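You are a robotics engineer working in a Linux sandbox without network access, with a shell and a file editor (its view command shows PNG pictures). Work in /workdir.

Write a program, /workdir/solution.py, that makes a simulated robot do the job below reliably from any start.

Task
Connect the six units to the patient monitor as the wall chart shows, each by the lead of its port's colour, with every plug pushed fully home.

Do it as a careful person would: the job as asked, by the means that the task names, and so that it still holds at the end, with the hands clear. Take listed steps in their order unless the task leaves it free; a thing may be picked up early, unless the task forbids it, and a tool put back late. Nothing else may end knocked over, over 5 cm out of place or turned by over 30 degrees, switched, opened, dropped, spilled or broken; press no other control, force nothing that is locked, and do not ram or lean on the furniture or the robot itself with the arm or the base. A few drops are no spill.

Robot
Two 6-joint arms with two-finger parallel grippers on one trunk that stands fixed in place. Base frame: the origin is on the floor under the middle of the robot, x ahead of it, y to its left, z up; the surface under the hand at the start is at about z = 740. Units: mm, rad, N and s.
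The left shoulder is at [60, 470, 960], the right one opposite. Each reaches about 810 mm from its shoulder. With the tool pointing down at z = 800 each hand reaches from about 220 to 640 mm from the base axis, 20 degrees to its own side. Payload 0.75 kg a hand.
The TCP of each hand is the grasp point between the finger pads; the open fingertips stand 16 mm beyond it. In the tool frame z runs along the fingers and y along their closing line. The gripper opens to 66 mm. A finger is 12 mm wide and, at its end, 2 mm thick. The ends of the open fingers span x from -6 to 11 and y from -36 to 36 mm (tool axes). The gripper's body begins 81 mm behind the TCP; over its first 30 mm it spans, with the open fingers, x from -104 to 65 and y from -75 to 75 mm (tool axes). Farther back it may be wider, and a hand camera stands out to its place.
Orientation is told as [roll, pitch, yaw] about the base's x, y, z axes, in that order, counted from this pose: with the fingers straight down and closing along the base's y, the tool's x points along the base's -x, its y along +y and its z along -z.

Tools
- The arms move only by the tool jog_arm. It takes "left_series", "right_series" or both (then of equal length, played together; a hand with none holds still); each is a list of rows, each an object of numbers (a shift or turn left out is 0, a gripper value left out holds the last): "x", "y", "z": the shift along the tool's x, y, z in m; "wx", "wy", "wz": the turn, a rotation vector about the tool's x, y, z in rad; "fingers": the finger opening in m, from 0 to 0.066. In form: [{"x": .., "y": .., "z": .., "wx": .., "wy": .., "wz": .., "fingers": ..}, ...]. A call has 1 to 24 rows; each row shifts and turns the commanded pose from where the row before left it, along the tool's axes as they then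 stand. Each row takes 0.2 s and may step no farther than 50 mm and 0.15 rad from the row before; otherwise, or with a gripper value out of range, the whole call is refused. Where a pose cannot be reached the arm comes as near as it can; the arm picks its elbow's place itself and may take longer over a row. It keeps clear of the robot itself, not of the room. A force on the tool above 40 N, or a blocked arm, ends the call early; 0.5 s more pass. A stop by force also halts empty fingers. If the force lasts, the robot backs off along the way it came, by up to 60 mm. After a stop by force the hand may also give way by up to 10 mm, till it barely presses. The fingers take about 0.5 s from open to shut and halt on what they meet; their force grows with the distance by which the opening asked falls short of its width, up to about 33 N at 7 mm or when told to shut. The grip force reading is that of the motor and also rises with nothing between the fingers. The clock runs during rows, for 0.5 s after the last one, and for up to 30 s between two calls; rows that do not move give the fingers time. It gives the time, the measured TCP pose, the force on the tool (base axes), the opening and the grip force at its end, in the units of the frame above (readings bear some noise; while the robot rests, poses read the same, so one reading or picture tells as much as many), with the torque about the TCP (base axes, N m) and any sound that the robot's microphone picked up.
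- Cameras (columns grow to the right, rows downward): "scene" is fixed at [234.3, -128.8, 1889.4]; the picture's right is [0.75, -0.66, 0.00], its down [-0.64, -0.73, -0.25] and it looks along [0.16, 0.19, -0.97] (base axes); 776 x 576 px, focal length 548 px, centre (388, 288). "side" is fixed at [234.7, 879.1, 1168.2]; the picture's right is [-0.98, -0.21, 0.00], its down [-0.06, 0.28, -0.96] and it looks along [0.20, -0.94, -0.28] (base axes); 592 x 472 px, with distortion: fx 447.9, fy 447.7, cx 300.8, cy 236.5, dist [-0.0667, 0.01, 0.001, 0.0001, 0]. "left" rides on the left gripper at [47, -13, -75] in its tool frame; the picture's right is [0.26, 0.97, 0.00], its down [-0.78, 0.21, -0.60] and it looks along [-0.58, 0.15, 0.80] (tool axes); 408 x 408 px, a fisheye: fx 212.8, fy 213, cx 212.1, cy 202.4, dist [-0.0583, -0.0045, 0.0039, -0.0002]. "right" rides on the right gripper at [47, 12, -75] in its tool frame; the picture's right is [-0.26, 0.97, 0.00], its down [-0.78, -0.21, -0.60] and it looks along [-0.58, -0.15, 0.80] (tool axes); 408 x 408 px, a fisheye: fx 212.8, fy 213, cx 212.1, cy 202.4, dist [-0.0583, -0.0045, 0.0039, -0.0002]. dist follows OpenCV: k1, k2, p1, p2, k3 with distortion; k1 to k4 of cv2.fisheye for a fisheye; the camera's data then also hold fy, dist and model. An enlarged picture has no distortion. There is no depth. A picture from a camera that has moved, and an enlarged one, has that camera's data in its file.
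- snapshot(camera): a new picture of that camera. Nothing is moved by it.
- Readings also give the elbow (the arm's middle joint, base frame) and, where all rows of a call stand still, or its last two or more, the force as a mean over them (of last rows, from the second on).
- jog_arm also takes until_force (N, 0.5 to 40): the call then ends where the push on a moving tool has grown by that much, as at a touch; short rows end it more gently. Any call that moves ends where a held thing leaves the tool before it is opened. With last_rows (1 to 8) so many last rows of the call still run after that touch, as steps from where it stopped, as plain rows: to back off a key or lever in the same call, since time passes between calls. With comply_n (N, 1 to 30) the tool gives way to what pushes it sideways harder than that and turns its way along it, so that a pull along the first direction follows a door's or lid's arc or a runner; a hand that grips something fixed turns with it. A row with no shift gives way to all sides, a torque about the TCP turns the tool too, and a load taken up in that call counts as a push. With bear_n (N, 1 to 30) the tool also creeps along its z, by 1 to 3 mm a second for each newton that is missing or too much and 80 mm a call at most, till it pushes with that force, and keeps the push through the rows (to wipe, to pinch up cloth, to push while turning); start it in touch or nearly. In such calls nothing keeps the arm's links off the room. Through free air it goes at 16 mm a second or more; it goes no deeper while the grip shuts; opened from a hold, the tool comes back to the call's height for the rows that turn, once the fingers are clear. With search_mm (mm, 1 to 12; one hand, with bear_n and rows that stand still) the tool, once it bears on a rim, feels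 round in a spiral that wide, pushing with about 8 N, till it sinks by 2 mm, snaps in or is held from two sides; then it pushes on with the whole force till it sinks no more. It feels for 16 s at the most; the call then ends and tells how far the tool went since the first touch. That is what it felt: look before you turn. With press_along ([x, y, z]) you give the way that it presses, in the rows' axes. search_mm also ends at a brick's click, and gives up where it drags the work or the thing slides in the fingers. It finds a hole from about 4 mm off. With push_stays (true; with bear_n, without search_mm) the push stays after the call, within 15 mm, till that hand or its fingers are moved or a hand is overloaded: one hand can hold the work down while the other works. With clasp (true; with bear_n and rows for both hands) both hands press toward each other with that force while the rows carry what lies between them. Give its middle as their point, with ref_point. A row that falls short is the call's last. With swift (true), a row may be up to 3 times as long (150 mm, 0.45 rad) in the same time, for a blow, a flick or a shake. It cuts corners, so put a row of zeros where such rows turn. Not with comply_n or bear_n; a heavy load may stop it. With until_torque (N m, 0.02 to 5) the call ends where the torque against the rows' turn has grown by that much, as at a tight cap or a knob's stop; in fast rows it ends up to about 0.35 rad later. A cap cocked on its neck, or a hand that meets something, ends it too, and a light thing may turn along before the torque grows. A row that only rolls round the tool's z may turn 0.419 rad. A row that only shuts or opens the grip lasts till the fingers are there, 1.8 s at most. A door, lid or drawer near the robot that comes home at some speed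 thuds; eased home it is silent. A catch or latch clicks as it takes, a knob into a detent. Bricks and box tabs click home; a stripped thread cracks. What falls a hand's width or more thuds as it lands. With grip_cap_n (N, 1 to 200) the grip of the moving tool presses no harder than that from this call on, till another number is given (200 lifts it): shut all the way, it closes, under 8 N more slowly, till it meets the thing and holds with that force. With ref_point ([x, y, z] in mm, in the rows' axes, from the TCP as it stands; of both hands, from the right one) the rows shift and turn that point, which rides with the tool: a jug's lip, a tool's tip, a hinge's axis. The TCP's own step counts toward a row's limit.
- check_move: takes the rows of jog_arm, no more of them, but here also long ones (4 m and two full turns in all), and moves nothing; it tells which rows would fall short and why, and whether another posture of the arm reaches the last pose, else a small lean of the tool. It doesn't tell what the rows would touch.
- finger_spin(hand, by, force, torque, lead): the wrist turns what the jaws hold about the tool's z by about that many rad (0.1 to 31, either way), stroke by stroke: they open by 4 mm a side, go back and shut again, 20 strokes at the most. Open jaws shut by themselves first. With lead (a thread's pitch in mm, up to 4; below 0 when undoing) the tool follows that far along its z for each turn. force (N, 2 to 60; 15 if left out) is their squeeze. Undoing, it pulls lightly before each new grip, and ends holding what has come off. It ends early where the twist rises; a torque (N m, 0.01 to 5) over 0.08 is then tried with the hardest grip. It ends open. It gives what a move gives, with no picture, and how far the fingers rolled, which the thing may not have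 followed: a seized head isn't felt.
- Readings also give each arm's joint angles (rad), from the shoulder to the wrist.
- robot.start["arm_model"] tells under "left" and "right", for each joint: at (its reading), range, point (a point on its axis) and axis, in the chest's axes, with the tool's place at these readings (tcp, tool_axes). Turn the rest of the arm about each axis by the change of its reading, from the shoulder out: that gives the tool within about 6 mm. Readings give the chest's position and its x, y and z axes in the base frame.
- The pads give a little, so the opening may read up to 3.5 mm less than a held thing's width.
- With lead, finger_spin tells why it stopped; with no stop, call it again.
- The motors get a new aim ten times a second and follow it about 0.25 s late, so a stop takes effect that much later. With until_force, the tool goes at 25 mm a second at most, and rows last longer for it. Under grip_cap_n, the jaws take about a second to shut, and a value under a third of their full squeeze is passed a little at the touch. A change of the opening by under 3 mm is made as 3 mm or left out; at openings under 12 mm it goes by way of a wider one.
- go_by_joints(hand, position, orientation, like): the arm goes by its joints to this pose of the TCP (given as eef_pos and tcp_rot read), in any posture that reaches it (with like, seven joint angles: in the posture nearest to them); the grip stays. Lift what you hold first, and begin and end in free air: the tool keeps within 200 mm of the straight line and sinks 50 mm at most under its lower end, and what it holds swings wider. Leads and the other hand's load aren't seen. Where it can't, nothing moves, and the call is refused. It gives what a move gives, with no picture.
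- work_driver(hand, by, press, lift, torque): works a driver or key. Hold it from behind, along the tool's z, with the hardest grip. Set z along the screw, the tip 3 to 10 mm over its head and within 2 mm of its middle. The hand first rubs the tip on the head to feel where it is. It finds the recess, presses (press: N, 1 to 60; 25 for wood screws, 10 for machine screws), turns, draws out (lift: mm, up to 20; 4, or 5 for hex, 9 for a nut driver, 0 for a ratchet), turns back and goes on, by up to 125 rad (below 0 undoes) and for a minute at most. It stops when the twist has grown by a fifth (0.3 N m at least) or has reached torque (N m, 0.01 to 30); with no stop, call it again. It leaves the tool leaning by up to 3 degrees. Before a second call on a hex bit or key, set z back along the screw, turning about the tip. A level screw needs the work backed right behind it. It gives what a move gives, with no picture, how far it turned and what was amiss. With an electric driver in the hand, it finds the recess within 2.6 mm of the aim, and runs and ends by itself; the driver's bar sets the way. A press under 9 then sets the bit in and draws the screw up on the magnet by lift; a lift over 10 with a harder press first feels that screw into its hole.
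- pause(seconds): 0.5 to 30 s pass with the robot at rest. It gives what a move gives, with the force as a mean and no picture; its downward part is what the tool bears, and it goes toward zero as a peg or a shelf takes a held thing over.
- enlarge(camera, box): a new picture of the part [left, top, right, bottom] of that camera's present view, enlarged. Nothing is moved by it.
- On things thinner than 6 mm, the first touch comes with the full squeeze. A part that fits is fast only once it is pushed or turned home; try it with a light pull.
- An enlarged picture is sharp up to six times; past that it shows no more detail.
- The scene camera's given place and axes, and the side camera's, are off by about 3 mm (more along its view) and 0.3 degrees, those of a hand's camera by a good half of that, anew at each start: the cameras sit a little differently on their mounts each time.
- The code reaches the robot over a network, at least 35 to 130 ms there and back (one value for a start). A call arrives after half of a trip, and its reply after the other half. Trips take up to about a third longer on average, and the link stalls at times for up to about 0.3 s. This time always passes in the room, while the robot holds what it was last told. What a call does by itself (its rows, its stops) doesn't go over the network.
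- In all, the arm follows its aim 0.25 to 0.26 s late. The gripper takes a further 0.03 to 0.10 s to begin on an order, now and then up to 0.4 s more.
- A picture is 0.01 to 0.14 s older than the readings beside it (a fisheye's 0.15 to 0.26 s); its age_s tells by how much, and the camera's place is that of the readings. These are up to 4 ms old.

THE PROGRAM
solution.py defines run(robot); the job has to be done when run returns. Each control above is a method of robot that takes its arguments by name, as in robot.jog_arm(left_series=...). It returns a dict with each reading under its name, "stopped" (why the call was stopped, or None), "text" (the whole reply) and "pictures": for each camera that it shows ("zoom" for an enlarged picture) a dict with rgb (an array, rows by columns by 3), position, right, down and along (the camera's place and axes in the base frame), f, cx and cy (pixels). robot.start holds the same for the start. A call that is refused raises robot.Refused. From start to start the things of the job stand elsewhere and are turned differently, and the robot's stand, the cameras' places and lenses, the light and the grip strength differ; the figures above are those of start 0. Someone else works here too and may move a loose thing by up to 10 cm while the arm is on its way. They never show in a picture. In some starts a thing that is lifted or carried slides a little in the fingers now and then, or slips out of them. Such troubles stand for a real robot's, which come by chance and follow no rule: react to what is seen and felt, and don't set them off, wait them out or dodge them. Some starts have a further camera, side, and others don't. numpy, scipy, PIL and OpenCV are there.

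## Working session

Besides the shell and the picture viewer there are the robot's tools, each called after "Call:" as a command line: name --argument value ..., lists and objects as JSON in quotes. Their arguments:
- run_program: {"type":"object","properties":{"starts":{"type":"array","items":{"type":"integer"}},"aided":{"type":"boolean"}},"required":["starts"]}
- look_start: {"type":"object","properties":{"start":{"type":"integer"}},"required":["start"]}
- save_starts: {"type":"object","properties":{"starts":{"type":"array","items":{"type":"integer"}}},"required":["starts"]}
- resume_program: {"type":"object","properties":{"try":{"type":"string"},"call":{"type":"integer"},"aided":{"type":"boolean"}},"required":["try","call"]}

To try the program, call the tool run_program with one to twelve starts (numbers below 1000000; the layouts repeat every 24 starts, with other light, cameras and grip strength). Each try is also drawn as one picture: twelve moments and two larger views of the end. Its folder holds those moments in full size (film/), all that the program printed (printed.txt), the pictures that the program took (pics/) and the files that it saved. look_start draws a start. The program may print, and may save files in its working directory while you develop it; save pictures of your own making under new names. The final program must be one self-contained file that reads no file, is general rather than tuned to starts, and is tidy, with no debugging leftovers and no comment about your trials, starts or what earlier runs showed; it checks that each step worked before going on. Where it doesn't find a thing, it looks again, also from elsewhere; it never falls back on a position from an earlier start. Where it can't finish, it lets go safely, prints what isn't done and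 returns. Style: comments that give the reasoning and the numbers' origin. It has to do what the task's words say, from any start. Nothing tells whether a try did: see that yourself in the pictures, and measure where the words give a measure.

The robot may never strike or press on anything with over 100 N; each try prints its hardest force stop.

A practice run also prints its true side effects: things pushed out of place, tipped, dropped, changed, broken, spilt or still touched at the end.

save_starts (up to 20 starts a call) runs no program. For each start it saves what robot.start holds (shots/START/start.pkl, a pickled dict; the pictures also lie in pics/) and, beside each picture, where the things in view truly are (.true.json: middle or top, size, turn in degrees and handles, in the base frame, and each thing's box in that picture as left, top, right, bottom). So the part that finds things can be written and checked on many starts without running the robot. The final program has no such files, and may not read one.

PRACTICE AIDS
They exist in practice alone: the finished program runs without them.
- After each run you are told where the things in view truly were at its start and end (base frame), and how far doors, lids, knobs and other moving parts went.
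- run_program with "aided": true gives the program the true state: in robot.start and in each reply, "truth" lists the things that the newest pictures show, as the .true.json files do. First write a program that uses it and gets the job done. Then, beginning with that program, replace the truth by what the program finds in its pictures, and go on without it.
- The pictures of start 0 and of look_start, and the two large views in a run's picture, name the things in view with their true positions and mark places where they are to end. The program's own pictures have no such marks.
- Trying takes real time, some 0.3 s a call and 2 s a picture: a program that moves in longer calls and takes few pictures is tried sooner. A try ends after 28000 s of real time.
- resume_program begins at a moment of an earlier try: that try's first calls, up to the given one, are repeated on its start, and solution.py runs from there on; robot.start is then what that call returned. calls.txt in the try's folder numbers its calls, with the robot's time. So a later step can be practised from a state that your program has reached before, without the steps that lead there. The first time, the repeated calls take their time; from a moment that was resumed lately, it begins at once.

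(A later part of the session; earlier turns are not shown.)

View /workdir/v/a.png

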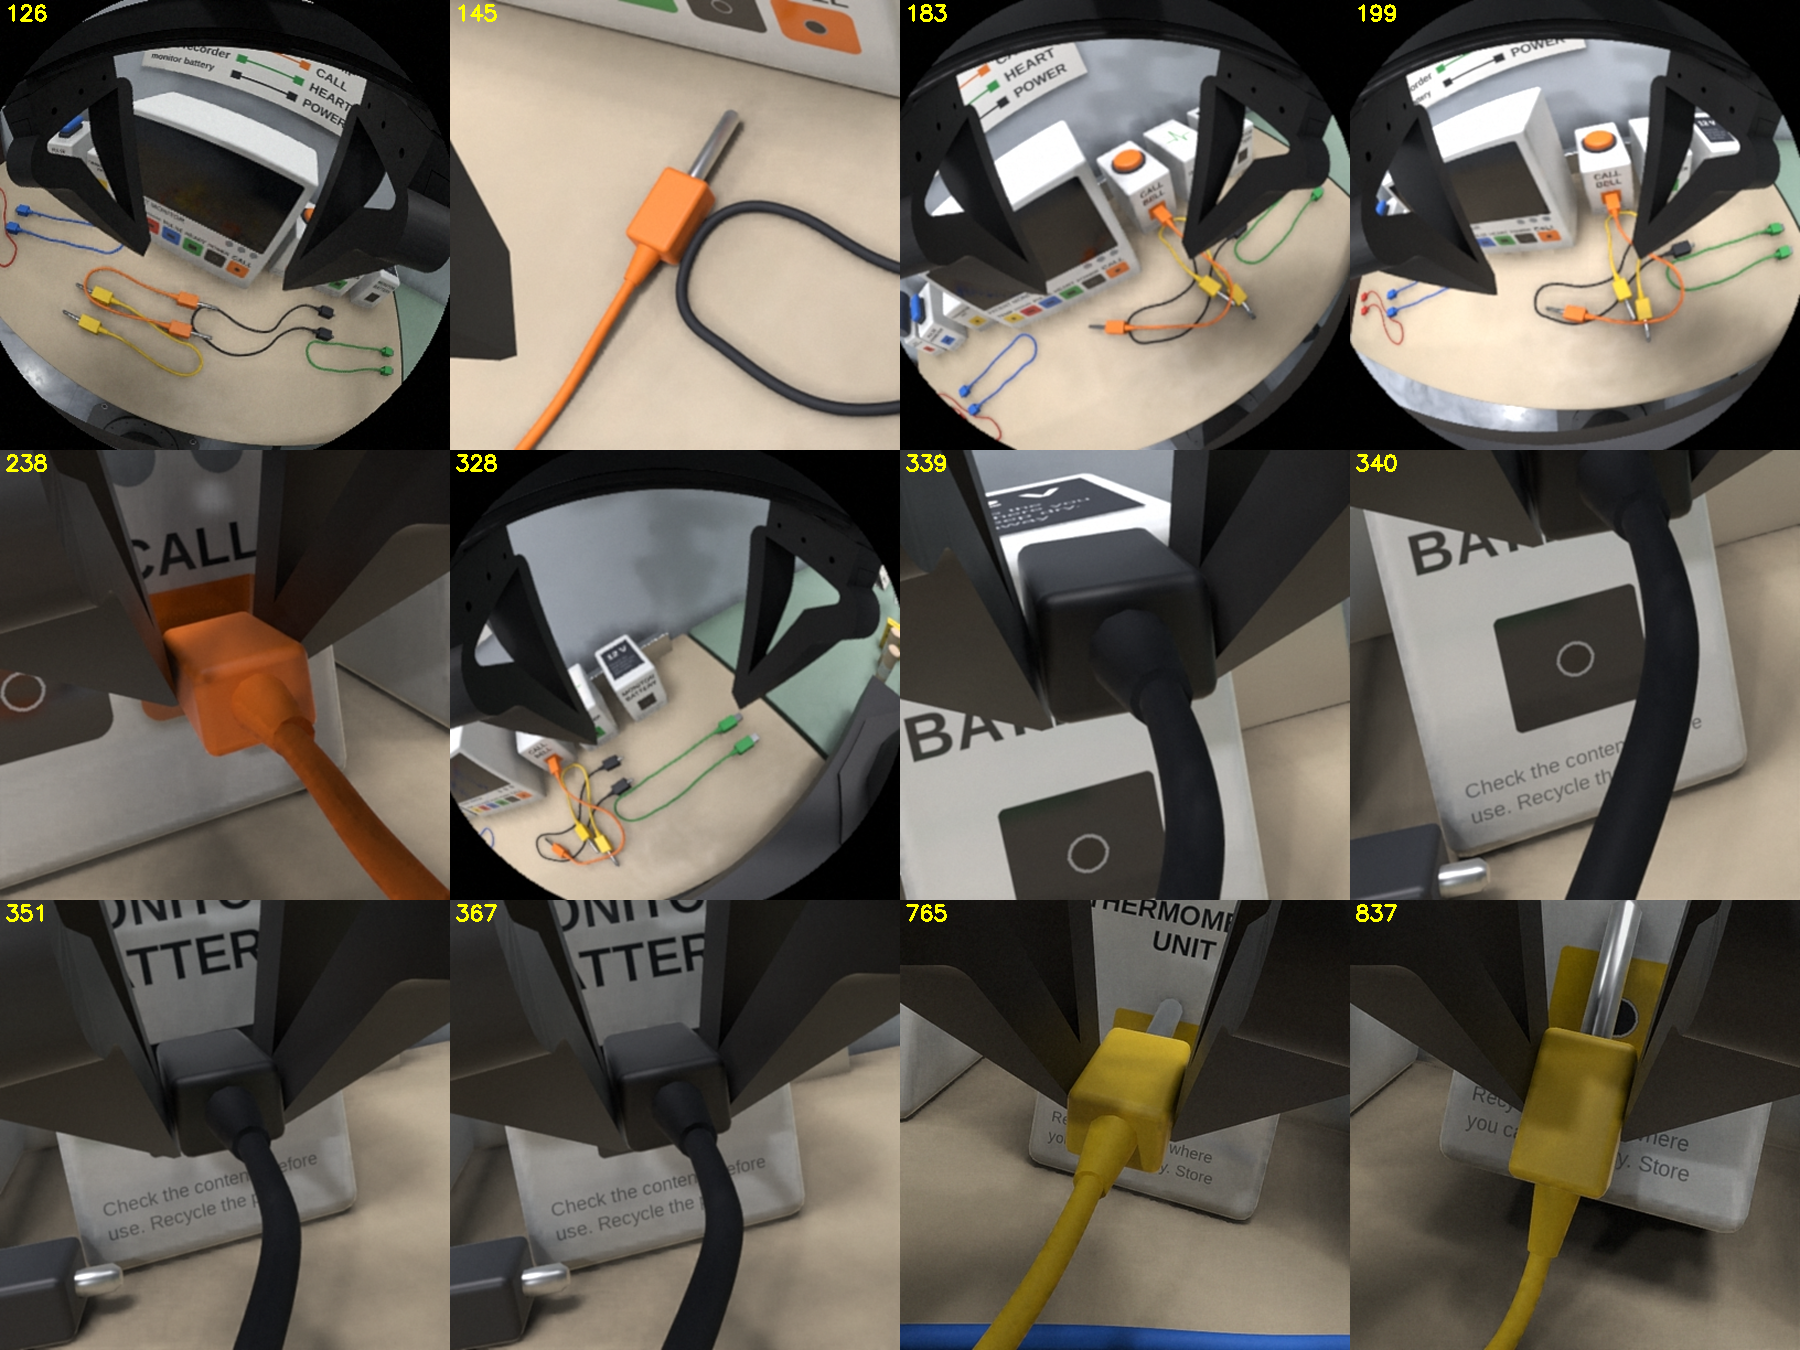

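```bash
cd /workdir && ls -la src exp && wc -l src/*.py
```

```text
exp:
total 44
drwxr-xr-x  2 agent agent 4096 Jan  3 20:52 .
drwxr-xr-x 10 agent agent 4096 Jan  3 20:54 ..
-rw-r--r--  1 agent agent 1601 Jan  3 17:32 common.py
-rw-r--r--  1 agent agent  462 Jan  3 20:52 e10.py
-rw-r--r--  1 agent agent 1103 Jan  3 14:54 e4.py
-rw-r--r--  1 agent agent  385 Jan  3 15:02 e5.py
-rw-r--r--  1 agent agent  548 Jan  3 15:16 e6.py
-rw-r--r--  1 agent agent  144 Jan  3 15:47 e7.py
-rw-r--r--  1 agent agent  869 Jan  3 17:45 e8.py
-rw-r--r--  1 agent agent  571 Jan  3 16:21 e9.py
-rw-r--r--  1 agent agent 2069 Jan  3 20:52 log.py

src:
total 92
drwxr-xr-x  2 agent agent  4096 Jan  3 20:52 .
drwxr-xr-x 10 agent agent  4096 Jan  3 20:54 ..
-rw-r--r--  1 agent agent  5530 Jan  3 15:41 m1_geom.py
-rw-r--r--  1 agent agent 17870 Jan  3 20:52 m2_vision.py
-rw-r--r--  1 agent agent 11214 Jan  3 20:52 m3_arm.py
-rw-r--r--  1 agent agent  7799 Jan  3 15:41 m4_room.py
-rw-r--r--  1 agent agent  9555 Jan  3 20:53 m5_scene.py
-rw-r--r--  1 agent agent 11583 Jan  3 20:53 m6_ways.py
-rw-r--r--  1 agent agent  9395 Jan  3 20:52 m7_job.py
  164 src/m1_geom.py
  354 src/m2_vision.py
  222 src/m3_arm.py
  141 src/m4_room.py
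  176 src/m5_scene.py
  189 src/m6_ways.py
  189 src/m7_job.py
 1435 total
```

```bash
cd /workdir && cat src/m1_geom.py src/m2_vision.py
```

```text
import itertools

import cv2
import numpy as np
from scipy.spatial import ConvexHull
from scipy.spatial.transform import Rotation

# ---------------------------------------------------------------- the things
# Sizes are in mm, measured in calibrated pictures. A device's frame lies on its face at the middle of its
# port (of the row of ports, for the monitor), x into the device, z up. A plug's frame lies in the middle of
# its body, x towards the tip.
TABLE = 740.
PORT_HEIGHT = 40.
PLATE = (30., 26.)                  # the coloured plate round each port
ROW = {'yellow': 90., 'red': 54., 'blue': 18., 'green': -18., 'black': -54., 'orange': -90.}  # plates on the monitor
COLOURS = tuple(ROW)
BODY = np.array([14., 9., 7.])      # half sizes of a plug's body
RELIEF = 12.                        # the cone between body and cable
TIP = {'yellow': 30., 'red': 9., 'blue': 9., 'green': 13., 'black': 9.5, 'orange': 30.}


# ---------------------------------------------------------------- poses
def frame(R=np.eye(3), t=(0, 0, 0)):
    T = np.eye(4)
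    T[:3, :3], T[:3, 3] = R, t
    return T


def turn(v):
    return cv2.Rodrigues(np.array(v, float))[0]


def turn_of(R):
    return Rotation.from_matrix(R).as_rotvec()


def inv(T):
    return frame(T[:3, :3].T, -T[:3, :3].T @ T[:3, 3])


def apply(T, P):
    return np.asarray(P, float) @ T[:3, :3].T + T[:3, 3]


def norm(v):
    return np.linalg.norm(v, axis=-1)


def unit(v):
    return v / (norm(v)[..., None] + 1e-12)


def wrap(a):
    return (a + np.pi) % (2 * np.pi) - np.pi


def nudge(T, d):
    """T shifted by d[:3] and turned by d[3:], in its own axes."""
    return T @ frame(turn(d[3:]), d[:3])


def offset(A, B):
    """The nudge that takes A to B."""
    D = inv(A) @ B
    return np.r_[D[:3, 3], turn_of(D[:3, :3])]


def adjoint(T):
    """Rewrites a small nudge of the frame T as one of the frame that T is given in."""
    R = T[:3, :3]
    return np.block([[R, np.cross(T[:3, 3], R.T).T], [np.zeros((3, 3)), R]])


def shifted(T, d):
    return frame(T[:3, :3], T[:3, 3] + d)


def along(T, x, y=0., z=0.):
    return T @ frame(t=[x, y, z])


def upright(p, yaw):
    return frame(turn([0, 0, yaw]), p)


def yaw_of(T):
    return np.arctan2(T[1, 0], T[0, 0])


def spread(*sigma):
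    return np.diag(np.square(sigma))


# ---------------------------------------------------------------- the arms' geometry
# Link lengths, joint senses and ranges are those of robot.start["arm_model"].
DOWN = np.diag([-1., 1., -1.])
SHOULDER = {'left': np.array([60., 470., 960.]), 'right': np.array([60., -470., 960.])}
SENSE = {'left': np.array([-1., 1., 1., -1., 1., -1.]), 'right': np.ones(6)}
UPPER, FORE, HAND = np.array([59.55, 0., 300.]), 300., 199.75
LOW = np.array([-3.05, -1.81, .04, -3.05, -1.83, -3.05])
HIGH = np.array([3.05, 1.22, 3.10, 3.05, 2.19, 3.05])


def about(axis, angle):
    """Turns about a coordinate axis, for an array of angles."""
    i, j = (axis + 1) % 3, (axis + 2) % 3
    R = np.zeros(np.shape(angle) + (3, 3))
    R[..., axis, axis] = 1
    R[..., i, i] = R[..., j, j] = np.cos(angle)
    R[..., j, i] = np.sin(angle)
    R[..., i, j] = -R[..., j, i]
    return R


def links(hand, q):
    """For joint angles q[..., 6]: a point on each joint's axis, these axes, the tool's axes and the TCP."""
    upper = about(2, q[..., 0]) @ about(1, q[..., 1])
    fore = upper @ about(1, q[..., 2]) @ about(2, q[..., 3])
    R = fore @ about(1, q[..., 4]) @ about(2, q[..., 5])
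    elbow = SHOULDER[hand] + upper @ UPPER
    wrist = elbow + FORE * fore[..., 2]
    zero = 0 * elbow
    points = np.stack([zero + SHOULDER[hand]] * 2 + [elbow] + [wrist] * 3, -2)
    axes = np.stack([zero + [0, 0, 1], upper[..., 1], upper[..., 1], fore[..., 2], fore[..., 1], R[..., 2]], -2)
    return points, axes, R, wrist + HAND * R[..., 2]


def forward(hand, q):
    return frame(*links(hand, q)[2:])


def jacobian(hand, q):
    """The tool's nudge for each radian of each joint."""
    points, axes, R, tcp = links(hand, q)
    return np.vstack([R.T @ np.cross(axes, tcp - points).T, R.T @ axes.T])


def postures(hand, T):
    """The two elbow-up postures (wrist bent either way) that put the tool at T."""
    w = T[:3, 3] - HAND * T[:3, 2] - SHOULDER[hand]
    upper, lean = norm(UPPER), np.arctan2(UPPER[0], UPPER[2])
    c = (w @ w - upper ** 2 - FORE ** 2) / (2 * upper * FORE)
    if abs(c) > .995:
        return []
    bend, waist = np.arccos(c), np.arctan2(w[1], w[0])
    shoulder = np.arctan2(np.hypot(w[0], w[1]), w[2]) - np.arctan2(FORE * np.sin(bend), upper + FORE * c) - lean
    M = (about(2, waist) @ about(1, shoulder + bend + lean)).T @ T[:3, :3]
    wrist = np.arccos(np.clip(M[2, 2], -1, 1))
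    return [np.array([waist, shoulder, bend + lean, np.arctan2(s * M[1, 2], s * M[0, 2]), s * wrist,
                      np.arctan2(s * M[2, 1], -s * M[2, 0])]) for s in (1, -1)]


def nearest(hand, T, q):
    return min((q + wrap(s - q) for s in postures(hand, T)), key=lambda s: np.abs(s - q).sum(), default=None)


def weight_torque(hand, q):
    """N m that gravity puts on each joint, from rough masses (kg) of upper arm, forearm and hand."""
    points, axes, R, tcp = links(hand, q)
    torque = np.zeros(6)
    for mass, place, joints in ((.8, .3 * points[1] + .7 * points[2], 2), (.75, .47 * points[2] + .53 * points[3], 3),
                                (1., tcp - 110 * R[:, 2] - 10 * R[:, 0], 6)):
        torque[:joints] += (np.cross(place - points, [0, 0, -9.81e-3 * mass]) * axes).sum(1)[:joints]
    return torque
from m1_geom import *

# ---------------------------------------------------------------- pictures
# A finger as two convex pieces in the tool frame, y counted outward from its pad.
FINGER = (np.array([[0, 0, 15], [10, 0, 15.5], [0, 2, 15], [10, 2, 15.5], [-21, 6, -54], [20, 5.5, -37],
                    [23, 20, -38], [-15, 20, -54], [20, 7, -60]]),
          np.array([[x, y, z] for y in (6.5, 34)
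                    for x, z in ((20, -37), (28, -43), (32, -54), (28, -81), (-20, -81), (-20, -56))]))
FINGER_PLANES = [ConvexHull(piece).equations for piece in FINGER]
# Hue of each lead in degrees, and how far light and camera may shift it.
HUE = {'red': (4, 11), 'orange': (24, 10), 'yellow': (49, 12), 'green': (130, 35), 'blue': (218, 22)}


def camera_pose(picture):
    axes = np.c_[picture['right'], picture['down'], picture['along']]
    return frame(Rotation.from_matrix(axes).as_matrix(), picture['position'])


class View:
    """A hand camera's picture, placed by the arm's joints and calibration rather than by the given pose."""

    def __init__(self, picture, arm):
        self.arm, self.readings, self.opening = arm, arm.readings.copy(), arm.opening
        self.rgb = picture['rgb'].astype(np.float32)
        self.size = np.array(self.rgb.shape[1::-1])
        self.f = np.array([picture['f'], picture.get('fy', picture['f'])])
        self.c = np.array([picture['cx'], picture['cy']])
        self.k = picture['dist'] if picture.get('model') == 'fisheye' else None
        self.masks = {}
        self.place()

    def place(self):
        self.tool = forward(self.arm.hand, self.readings + self.arm.offsets)
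        self.pose = self.tool @ self.arm.mount
        self.eye = self.pose[:3, 3]

    def bend(self, angle):
        return np.polyval([*self.k[::-1], 1], np.minimum(angle, 1.4) ** 2)

    def project(self, P):
        X = (P - self.eye) @ self.pose[:3, :3]
        if self.k is None:
            return X[..., :2] / np.maximum(X[..., 2:], 1e-3) * self.f + self.c
        angle = np.arctan2(norm(X[..., :2]), X[..., 2])
        return unit(X[..., :2]) * (angle * self.bend(angle))[..., None] * self.f + self.c

    def rays(self, uv):
        m = (uv - self.c) / self.f
        z = np.ones_like(m[..., :1])
        if self.k is not None:
            angle = radius = norm(m)[..., None]
            for _ in range(6):
                angle = radius / self.bend(angle)
            m, z = unit(m) * np.sin(angle), np.cos(angle)
        return unit(np.concatenate([m, z], -1)) @ self.pose[:3, :3].T

    def on_level(self, uv, z):
        d = self.rays(uv)
        return self.eye + d * (z - self.eye[2]) / np.minimum(d[..., 2:], -1e-3)

    def inside(self, uv, margin=0):
        """Within the picture and within the lens's circle, which ends 1 rad off the axis."""
        radius = norm((uv - self.c) / self.f)
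        return ((uv >= margin) & (uv <= self.size - 1 - margin)).all(-1) & (radius < (1.5 if self.k is None else .93))

    def behind_fingers(self, uv, margin=2.5):
        d = self.rays(uv) @ self.tool[:3, :3]
        hit = np.zeros(d.shape[:-1], bool)
        for side, planes in itertools.product((-1, 1), FINGER_PLANES):
            eye = self.arm.mount[:3, 3] * [1, side, 1] - [0, self.opening / 2, 0]
            rate = (d * [1, side, 1]) @ planes[:, :3].T
            t = (margin - planes[:, :3] @ eye - planes[:, 3]) / np.where(np.abs(rate) < 1e-9, 1e-9, rate)
            hit |= np.where(rate < 0, t, 0).max(-1) < np.where(rate > 0, t, 1e9).min(-1)
        return hit

    def sample(self, uv, image):
        flat = np.clip(uv, -9, 9999).astype(np.float32).reshape(-1, uv.shape[-2], 2)
        values = np.concatenate([cv2.remap(image, part, None, cv2.INTER_LINEAR, borderMode=cv2.BORDER_REPLICATE)
                                 for part in np.array_split(flat, len(flat) // 30000 + 1)])
        return values.reshape(uv.shape[:-1] + image.shape[2:])

    def mask(self, colour):
        """How much each pixel looks like the colour, 0 to 1."""
        if colour not in self.masks:
            self.masks[colour] = likeness(self.rgb, colour)
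        return self.masks[colour]


def ramp(x, low, high):
    return np.clip((x - low) / (high - low), 0, 1)


def likeness(rgb, colour):
    hsv = cv2.cvtColor(np.ascontiguousarray(rgb, np.float32).reshape(-1, 1, 3), cv2.COLOR_RGB2HSV).reshape(rgb.shape)
    hue, width = HUE[colour]
    off = np.abs((hsv[..., 0] - hue + 180) % 360 - 180) / width
    saturation = hsv[..., 1] * hsv[..., 2] / (hsv[..., 2] + 12)  # grain makes dark pixels look saturated
    least = .38 if colour in ('orange', 'yellow') else .25       # the table is a pale tint of these two
    return ramp(off, 1.3, .7) * ramp(saturation, least, least + .18)


def pale(rgb):
    return ramp(np.ptp(rgb, axis=-1) / (rgb.max(-1) + 10), .35, .25)


def darker(a, b):
    return ramp(np.log((b.mean(-1) + 8) / (a.mean(-1) + 8)), 0, .45)


def dark_edge(inner, outer):
    return darker(inner, outer) * pale(outer)


def plate_edge(colour):
    if colour == 'black':  # the other plates are dark too, but their channels differ by over 0.3 of the face's white
        return lambda inner, outer: dark_edge(inner, outer) * ramp(np.ptp(inner, axis=-1) / (outer.mean(-1) + 5), .25, .16)
    return lambda inner, outer: (ramp(likeness(inner, colour) - likeness(outer, colour), 0, 1) * pale(outer)
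                                 * (outer.mean(-1) > inner.min(-1)))


def plug_edge(colour):
    if colour == 'black':
        return lambda inner, outer: darker(inner, outer) * pale(inner) * (inner.mean(-1) < 110)
    return lambda inner, outer: ramp(likeness(inner, colour) - likeness(outer, colour), 0, 1)


# ---------------------------------------------------------------- outlines
# An outline is an array of edge points, each with its place, its direction and the way out of the thing.
def stretch(a, b, out, n):
    a, b = np.array(a, float), np.array(b, float)
    s = (np.arange(n)[:, None] + .5) / n
    return np.hstack([a + s * (b - a), np.tile(unit(b - a), (n, 1)), np.tile(out, (n, 1))])


def rectangle(y, z, width, height, corner, n=16):
    a, b = width / 2, height / 2
    return np.vstack([stretch([0, y - a + corner, z + s * b], [0, y + a - corner, z + s * b], [0, 0, s], n)
                      for s in (-1, 1)] +
                     [stretch([0, y + s * a, z - b + corner], [0, y + s * a, z + b - corner], [0, s, 0], n)
                      for s in (-1, 1)])


def crosses_box(eye, P, centre, half):
    """How far along the sight lines from eye (0) through P (1) they enter a box; inf where they miss it."""
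    d = P - eye
    d = np.where(np.abs(d) < 1e-9, 1e-9, d)
    a, b = (np.subtract(centre, half) - eye) / d, (np.add(centre, half) - eye) / d
    enter, leave = np.minimum(a, b).max(-1), np.maximum(a, b).min(-1)
    return np.where((enter < leave) & (leave > 0), enter, np.inf)


def body_outline(eye, rounding=2., step=.8):
    """The silhouette of a plug's body. Its glossy faces mirror the background where they are seen at under
    9 degrees, so edges of such faces are left out."""
    parts, inner, e = [], BODY - rounding, np.eye(3)
    for i, sj, sk, side in itertools.product(range(3), (-1, 1), (-1, 1), (-1, 1)):
        j, k = (i + 1) % 3, (i + 2) % 3
        middle = sj * inner[j] * e[j] + sk * inner[k] * e[k]
        v = (eye - middle) * (1 - e[i])
        c = min(rounding / norm(v), 1)
        n = c * unit(v) + side * np.sqrt(1 - c * c) * np.cross(e[i], unit(v))
        facing = max(sj * (eye - middle)[j], sk * (eye - middle)[k]) - rounding
        if n[j] * sj > 0 and n[k] * sk > 0 and facing > np.sin(np.radians(9)) * norm(eye - middle):
            parts.append(stretch(middle + rounding * n - inner[i] * e[i], middle + rounding * n + inner[i] * e[i],
                                 n, int(2 * inner[i] / step)))
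    return np.vstack(parts + [np.zeros((0, 9))])


def relief_outline(eye, wide=4.5, narrow=2.8):
    v = eye * [0, 1, 1]
    c = (wide + (wide - narrow) / RELIEF * (eye[0] + BODY[0])) / norm(v)
    if abs(c) >= 1:
        return np.zeros((0, 9))
    normals = [c * unit(v) + s * np.sqrt(1 - c * c) * np.cross([1, 0, 0], unit(v)) for s in (-1, 1)]
    return np.vstack([stretch(wide * n - [BODY[0], 0, 0], narrow * n - [BODY[0] + RELIEF, 0, 0], n, 14)
                      for n in normals])


def plug_model(colour):
    def parts(eye):
        body, relief = body_outline(eye), relief_outline(eye)
        body = body[crosses_box(eye, body[:, :3], [-22, 0, 0], [8, 3.8, 3.8]) == np.inf]
        relief = relief[crosses_box(eye, relief[:, :3], [0, 0, 0], BODY + .3) == np.inf]
        return [(np.vstack([body, relief]), plug_edge(colour))]
    return parts


def device_model(name):
    """A unit shows its plate; the monitor six plates with round corners, and its screen above them."""
    if name == 'monitor':
        parts = [(rectangle(y, 0, *PLATE, 4.5), plate_edge(colour)) for colour, y in ROW.items()]
        parts.append((rectangle(0, 104.2, 216, 111.8, 6, 30), dark_edge))
    else:
        parts = [(rectangle(0, 0, *PLATE, 1.5, 24), plate_edge(name))]
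    return lambda eye: parts


def find_edges(view, T, outline, score, reach):
    """Looks up to reach pixels across an outline for the best edge; gives it to a fraction of a pixel."""
    P = apply(T, outline[:, :3])
    uv = view.project(P)
    tangent = unit(view.project(P + .1 * outline[:, 3:6] @ T[:3, :3].T) - uv)
    normal = tangent[:, ::-1] * [1, -1]
    normal *= np.sign(((view.project(P + .1 * outline[:, 6:] @ T[:3, :3].T) - uv) * normal).sum(1))[:, None]
    gap = 3  # pixels from an edge to where its blur has ended
    s = np.arange(-reach - gap, reach + gap + 1)
    at = uv[:, None] + s[:, None] * normal[:, None]
    rgb = sum(view.sample(at + k * tangent[:, None], view.rgb) for k in (-1.5, 0, 1.5)) / 3
    inner, outer = rgb[:, :-2 * gap], rgb[:, 2 * gap:]
    good = score(inner, outer) * view.inside(at[:, gap:-gap], gap)
    steep = norm(rgb[:, gap + 1:1 - gap] - rgb[:, gap - 1:-gap - 1]) / (norm(outer - inner) + 5)
    best = (good * np.minimum(steep, 1) * np.exp(-.5 * (s[gap:-gap] / reach) ** 2)).argmax(1)
    i = np.arange(len(outline))
    window = rgb[i[:, None], best[:, None] + np.arange(2 * gap + 1)]
    contrast = window[:, :1] - window[:, -1:]
    covered = ((window - window[:, -1:]) * contrast).sum(-1) / ((contrast ** 2).sum(-1) + 1e-6)
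    where = s[best] + np.clip(covered, -.2, 1.2).sum(1) - .5
    return uv + where[:, None] * normal, normal, (good[i, best] > .3) & (steep[i, best] > .25)


class Fit:
    """A thing's pose from its edges in one view, starting from the belief (T, cov).

    info and pull hold what the picture alone says: the cost of a nudge d is d.info.d / 2 - pull.d.
    share is the part of the edge points in sight that were found where the pose puts them.
    """

    def __init__(self, view, T, cov, model, hidden=None):
        self.view, self.pose, self.hits, self.share = view, T, 0, 0.
        self.info, self.pull = np.zeros((6, 6)), np.zeros(6)
        prior, reach, rounds = np.linalg.inv(cov), None, 0
        while rounds < 2:
            parts = [part for part in model(apply(inv(self.pose), view.eye)) if len(part[0])]
            if not parts:
                return
            P = np.vstack([outline[:, :3] for outline, _ in parts])
            uv = view.project(apply(self.pose, P))
            seen = view.inside(uv, 3) & ~view.behind_fingers(uv)
            if hidden:
                seen &= ~hidden(view, apply(self.pose, P))
            if seen.sum() < 8:
                return
            if reach is None:
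                J = self.slopes(P[seen])[1]
                reach = np.clip(2 * np.median(np.sqrt(np.einsum('nai,ij,naj->n', J, cov, J))), 3, 45)
            found = [find_edges(view, self.pose, outline, score, round(reach)) for outline, score in parts]
            edges, normals, good = (np.concatenate(column) for column in zip(*found))
            good &= seen
            scale = max(.6, reach / 5)
            for _ in range(4):
                at, J = self.slopes(P[good])
                miss, J = ((at - edges[good]) * normals[good]).sum(1), np.einsum('na,nai->ni', normals[good], J)
                weights = .36 / (scale ** 2 + miss ** 2)  # a point counts as good to a pixel; far ones fade out
                self.info, self.pull = J.T * weights @ J, -J.T * weights @ miss
                step = np.linalg.solve(self.info + prior, self.pull - prior @ offset(T, self.pose))
                self.pose, self.pull = nudge(self.pose, step), self.pull - self.info @ step
            rounds += reach <= 3
            reach = max(3, .6 * reach)
        self.hits = int((np.abs(miss) < max(1., .25 * view.f[0] / norm(view.eye - T[:3, 3]))).sum())
        self.share = self.hits / seen.sum()
        self.debug = (P, edges, normals, good, seen)  # DEV

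    def slopes(self, P):
        at = [self.view.project(apply(nudge(self.pose, d), P)) for d in np.vstack([np.zeros(6), 1e-4 * np.eye(6)])]
        return at[0], np.stack([(a - at[0]) / 1e-4 for a in at[1:]], -1)

    def evidence(self):
        """info and pull, weakened by what the calibration leaves open of the camera's own place."""
        blur = np.linalg.inv(np.eye(6) + self.info @ camera_doubt(self.view, self.pose))
        return blur @ self.info, blur @ self.pull


def camera_doubt(view, T):
    """The calibrated tool pose is good to 0.5 mm and 0.12 degrees: the same doubt for a thing at T."""
    A = adjoint(inv(T) @ view.tool)
    return A @ spread(.5, .5, .5, .002, .002, .002) @ A.T


def find_row(view, height):
    """The monitor's rough pose from the row of plates, even where the camera is degrees off; or None."""
    spots = {}
    for colour in HUE:
        mask = (view.mask(colour) > .5).astype(np.uint8)
        outlines = cv2.findContours(mask, cv2.RETR_EXTERNAL, cv2.CHAIN_APPROX_SIMPLE)[0]
        cv2.drawContours(mask, [o for o in outlines if cv2.contourArea(o) > .6 * cv2.contourArea(cv2.convexHull(o))],
                         -1, 1, -1)
        count, _, stats, centres = cv2.connectedComponentsWithStats(cv2.erode(mask, np.ones((4, 4))))
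        if count > 1:
            spots[colour] = view.on_level(centres[1:][np.argsort(-stats[1:, 4])[:12]], height)
    best, pose = 3., None  # four plates in line are needed
    for a, b in itertools.combinations(spots, 2):
        for p, q in itertools.product(spots[a], spots[b]):
            step = (p - q) / (ROW[a] - ROW[b])
            scale = norm(step)
            if .6 < scale < 1.6 and step[1] > .6 * scale:
                centre = p - ROW[a] * step
                score = sum(max(0, 1 - (norm(spots[c] - centre - ROW[c] * step).min() / (10 * scale)) ** 2)
                            for c in spots)
                if score > best:
                    best, pose = score, upright(view.eye + (centre - view.eye) / scale, np.arctan2(-step[0], step[1]))
    return pose


def find_plate(view, T, colour, xs, ys):
    """A unit's rough pose: the place on a level grid in the frame T that looks most like its plate; or None."""
    places = np.stack(np.meshgrid(xs, ys, [0]), -1).reshape(-1, 3)
    uv = view.project(apply(T, places))
    places = places[view.inside(uv, 10) & ~view.behind_fingers(uv, 0)]
    if not len(places):
        return None
    outline = rectangle(0, 0, *PLATE, 1.5, 3)
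    inner, outer = (view.sample(view.project(apply(T, places[:, None] + outline[:, :3] + step * outline[:, 6:])),
                                view.rgb) for step in (-4, 4))
    score = plate_edge(colour)(inner, outer).mean(1)
    return along(T, *places[score.argmax()]) if score.max() > .4 else None


def plug_template(heading):
    """In a plan of 1.5 mm cells: a plug's colour fills body and cone, and lacks round them, most of all at the tip."""
    x, y = np.meshgrid(*[1.5 * np.arange(-21, 22)] * 2)
    x, y = x * np.cos(heading) + y * np.sin(heading), np.abs(y * np.cos(heading) - x * np.sin(heading))
    zones = (((np.abs(x) < 13) & (y < 8), .8), ((x > -28) & (x < -17) & (y < 2.5), .2),
             ((x > 20) & (x < 28) & (y < 9), -.25), ((x > -29) & (x < -20) & (y > 9) & (y < 14), -.2),
             ((np.abs(x) < 13) & (y > 15) & (y < 20), -.55))
    return sum(weight * zone / zone.sum() for zone, weight in zones).astype(np.float32)


HEADINGS = np.radians(np.arange(0, 360, 10))
PLUG_TEMPLATES = [plug_template(heading) for heading in HEADINGS]


def find_plugs(view, colour, middle, half, hidden):
    """Rough poses of plugs in a level square round a point, likeliest first."""
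    cells = np.arange(-half, half, 1.5)
    P = middle + np.stack(np.meshgrid(cells, cells, [0]), -1).reshape(len(cells), -1, 3)
    uv = view.project(P)
    rgb, seen = view.sample(uv, view.rgb), view.inside(uv)
    seen[seen] = ~view.behind_fingers(uv[seen], 1) & ~hidden(view, P[seen])
    if colour == 'black':
        # Dark and colourless against the brightest surface within 45 mm, which is the table.
        table = cv2.dilate(cv2.erode(rgb.max(-1), np.ones((11, 11))), np.ones((71, 71))) + 5
        mask = ramp(rgb.max(-1) / table, .6, .42) * ramp(np.ptp(rgb, axis=-1) / table, .16, .1)
    else:
        mask = likeness(rgb, colour)
    # Shadows and the floor are dark as well, so a black plug must be seen to have the table all round it.
    scores = np.array([cv2.filter2D(np.float32(mask * seen), -1, template) for template in PLUG_TEMPLATES])
    if colour == 'black':
        scores += [cv2.filter2D(np.float32(~seen), -1, np.minimum(template, 0)) for template in PLUG_TEMPLATES]
    best, guesses = scores.max(0), []
    while best.max() > .55 and len(guesses) < 5:
        i, j = np.unravel_index(best.argmax(), best.shape)
        guesses.append(upright(P[i, j], HEADINGS[scores[:, i, j].argmax()]))
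        best[norm(P - apply(guesses[-1], [-8, 0, 0])) < 24] = 0
    return guesses
```

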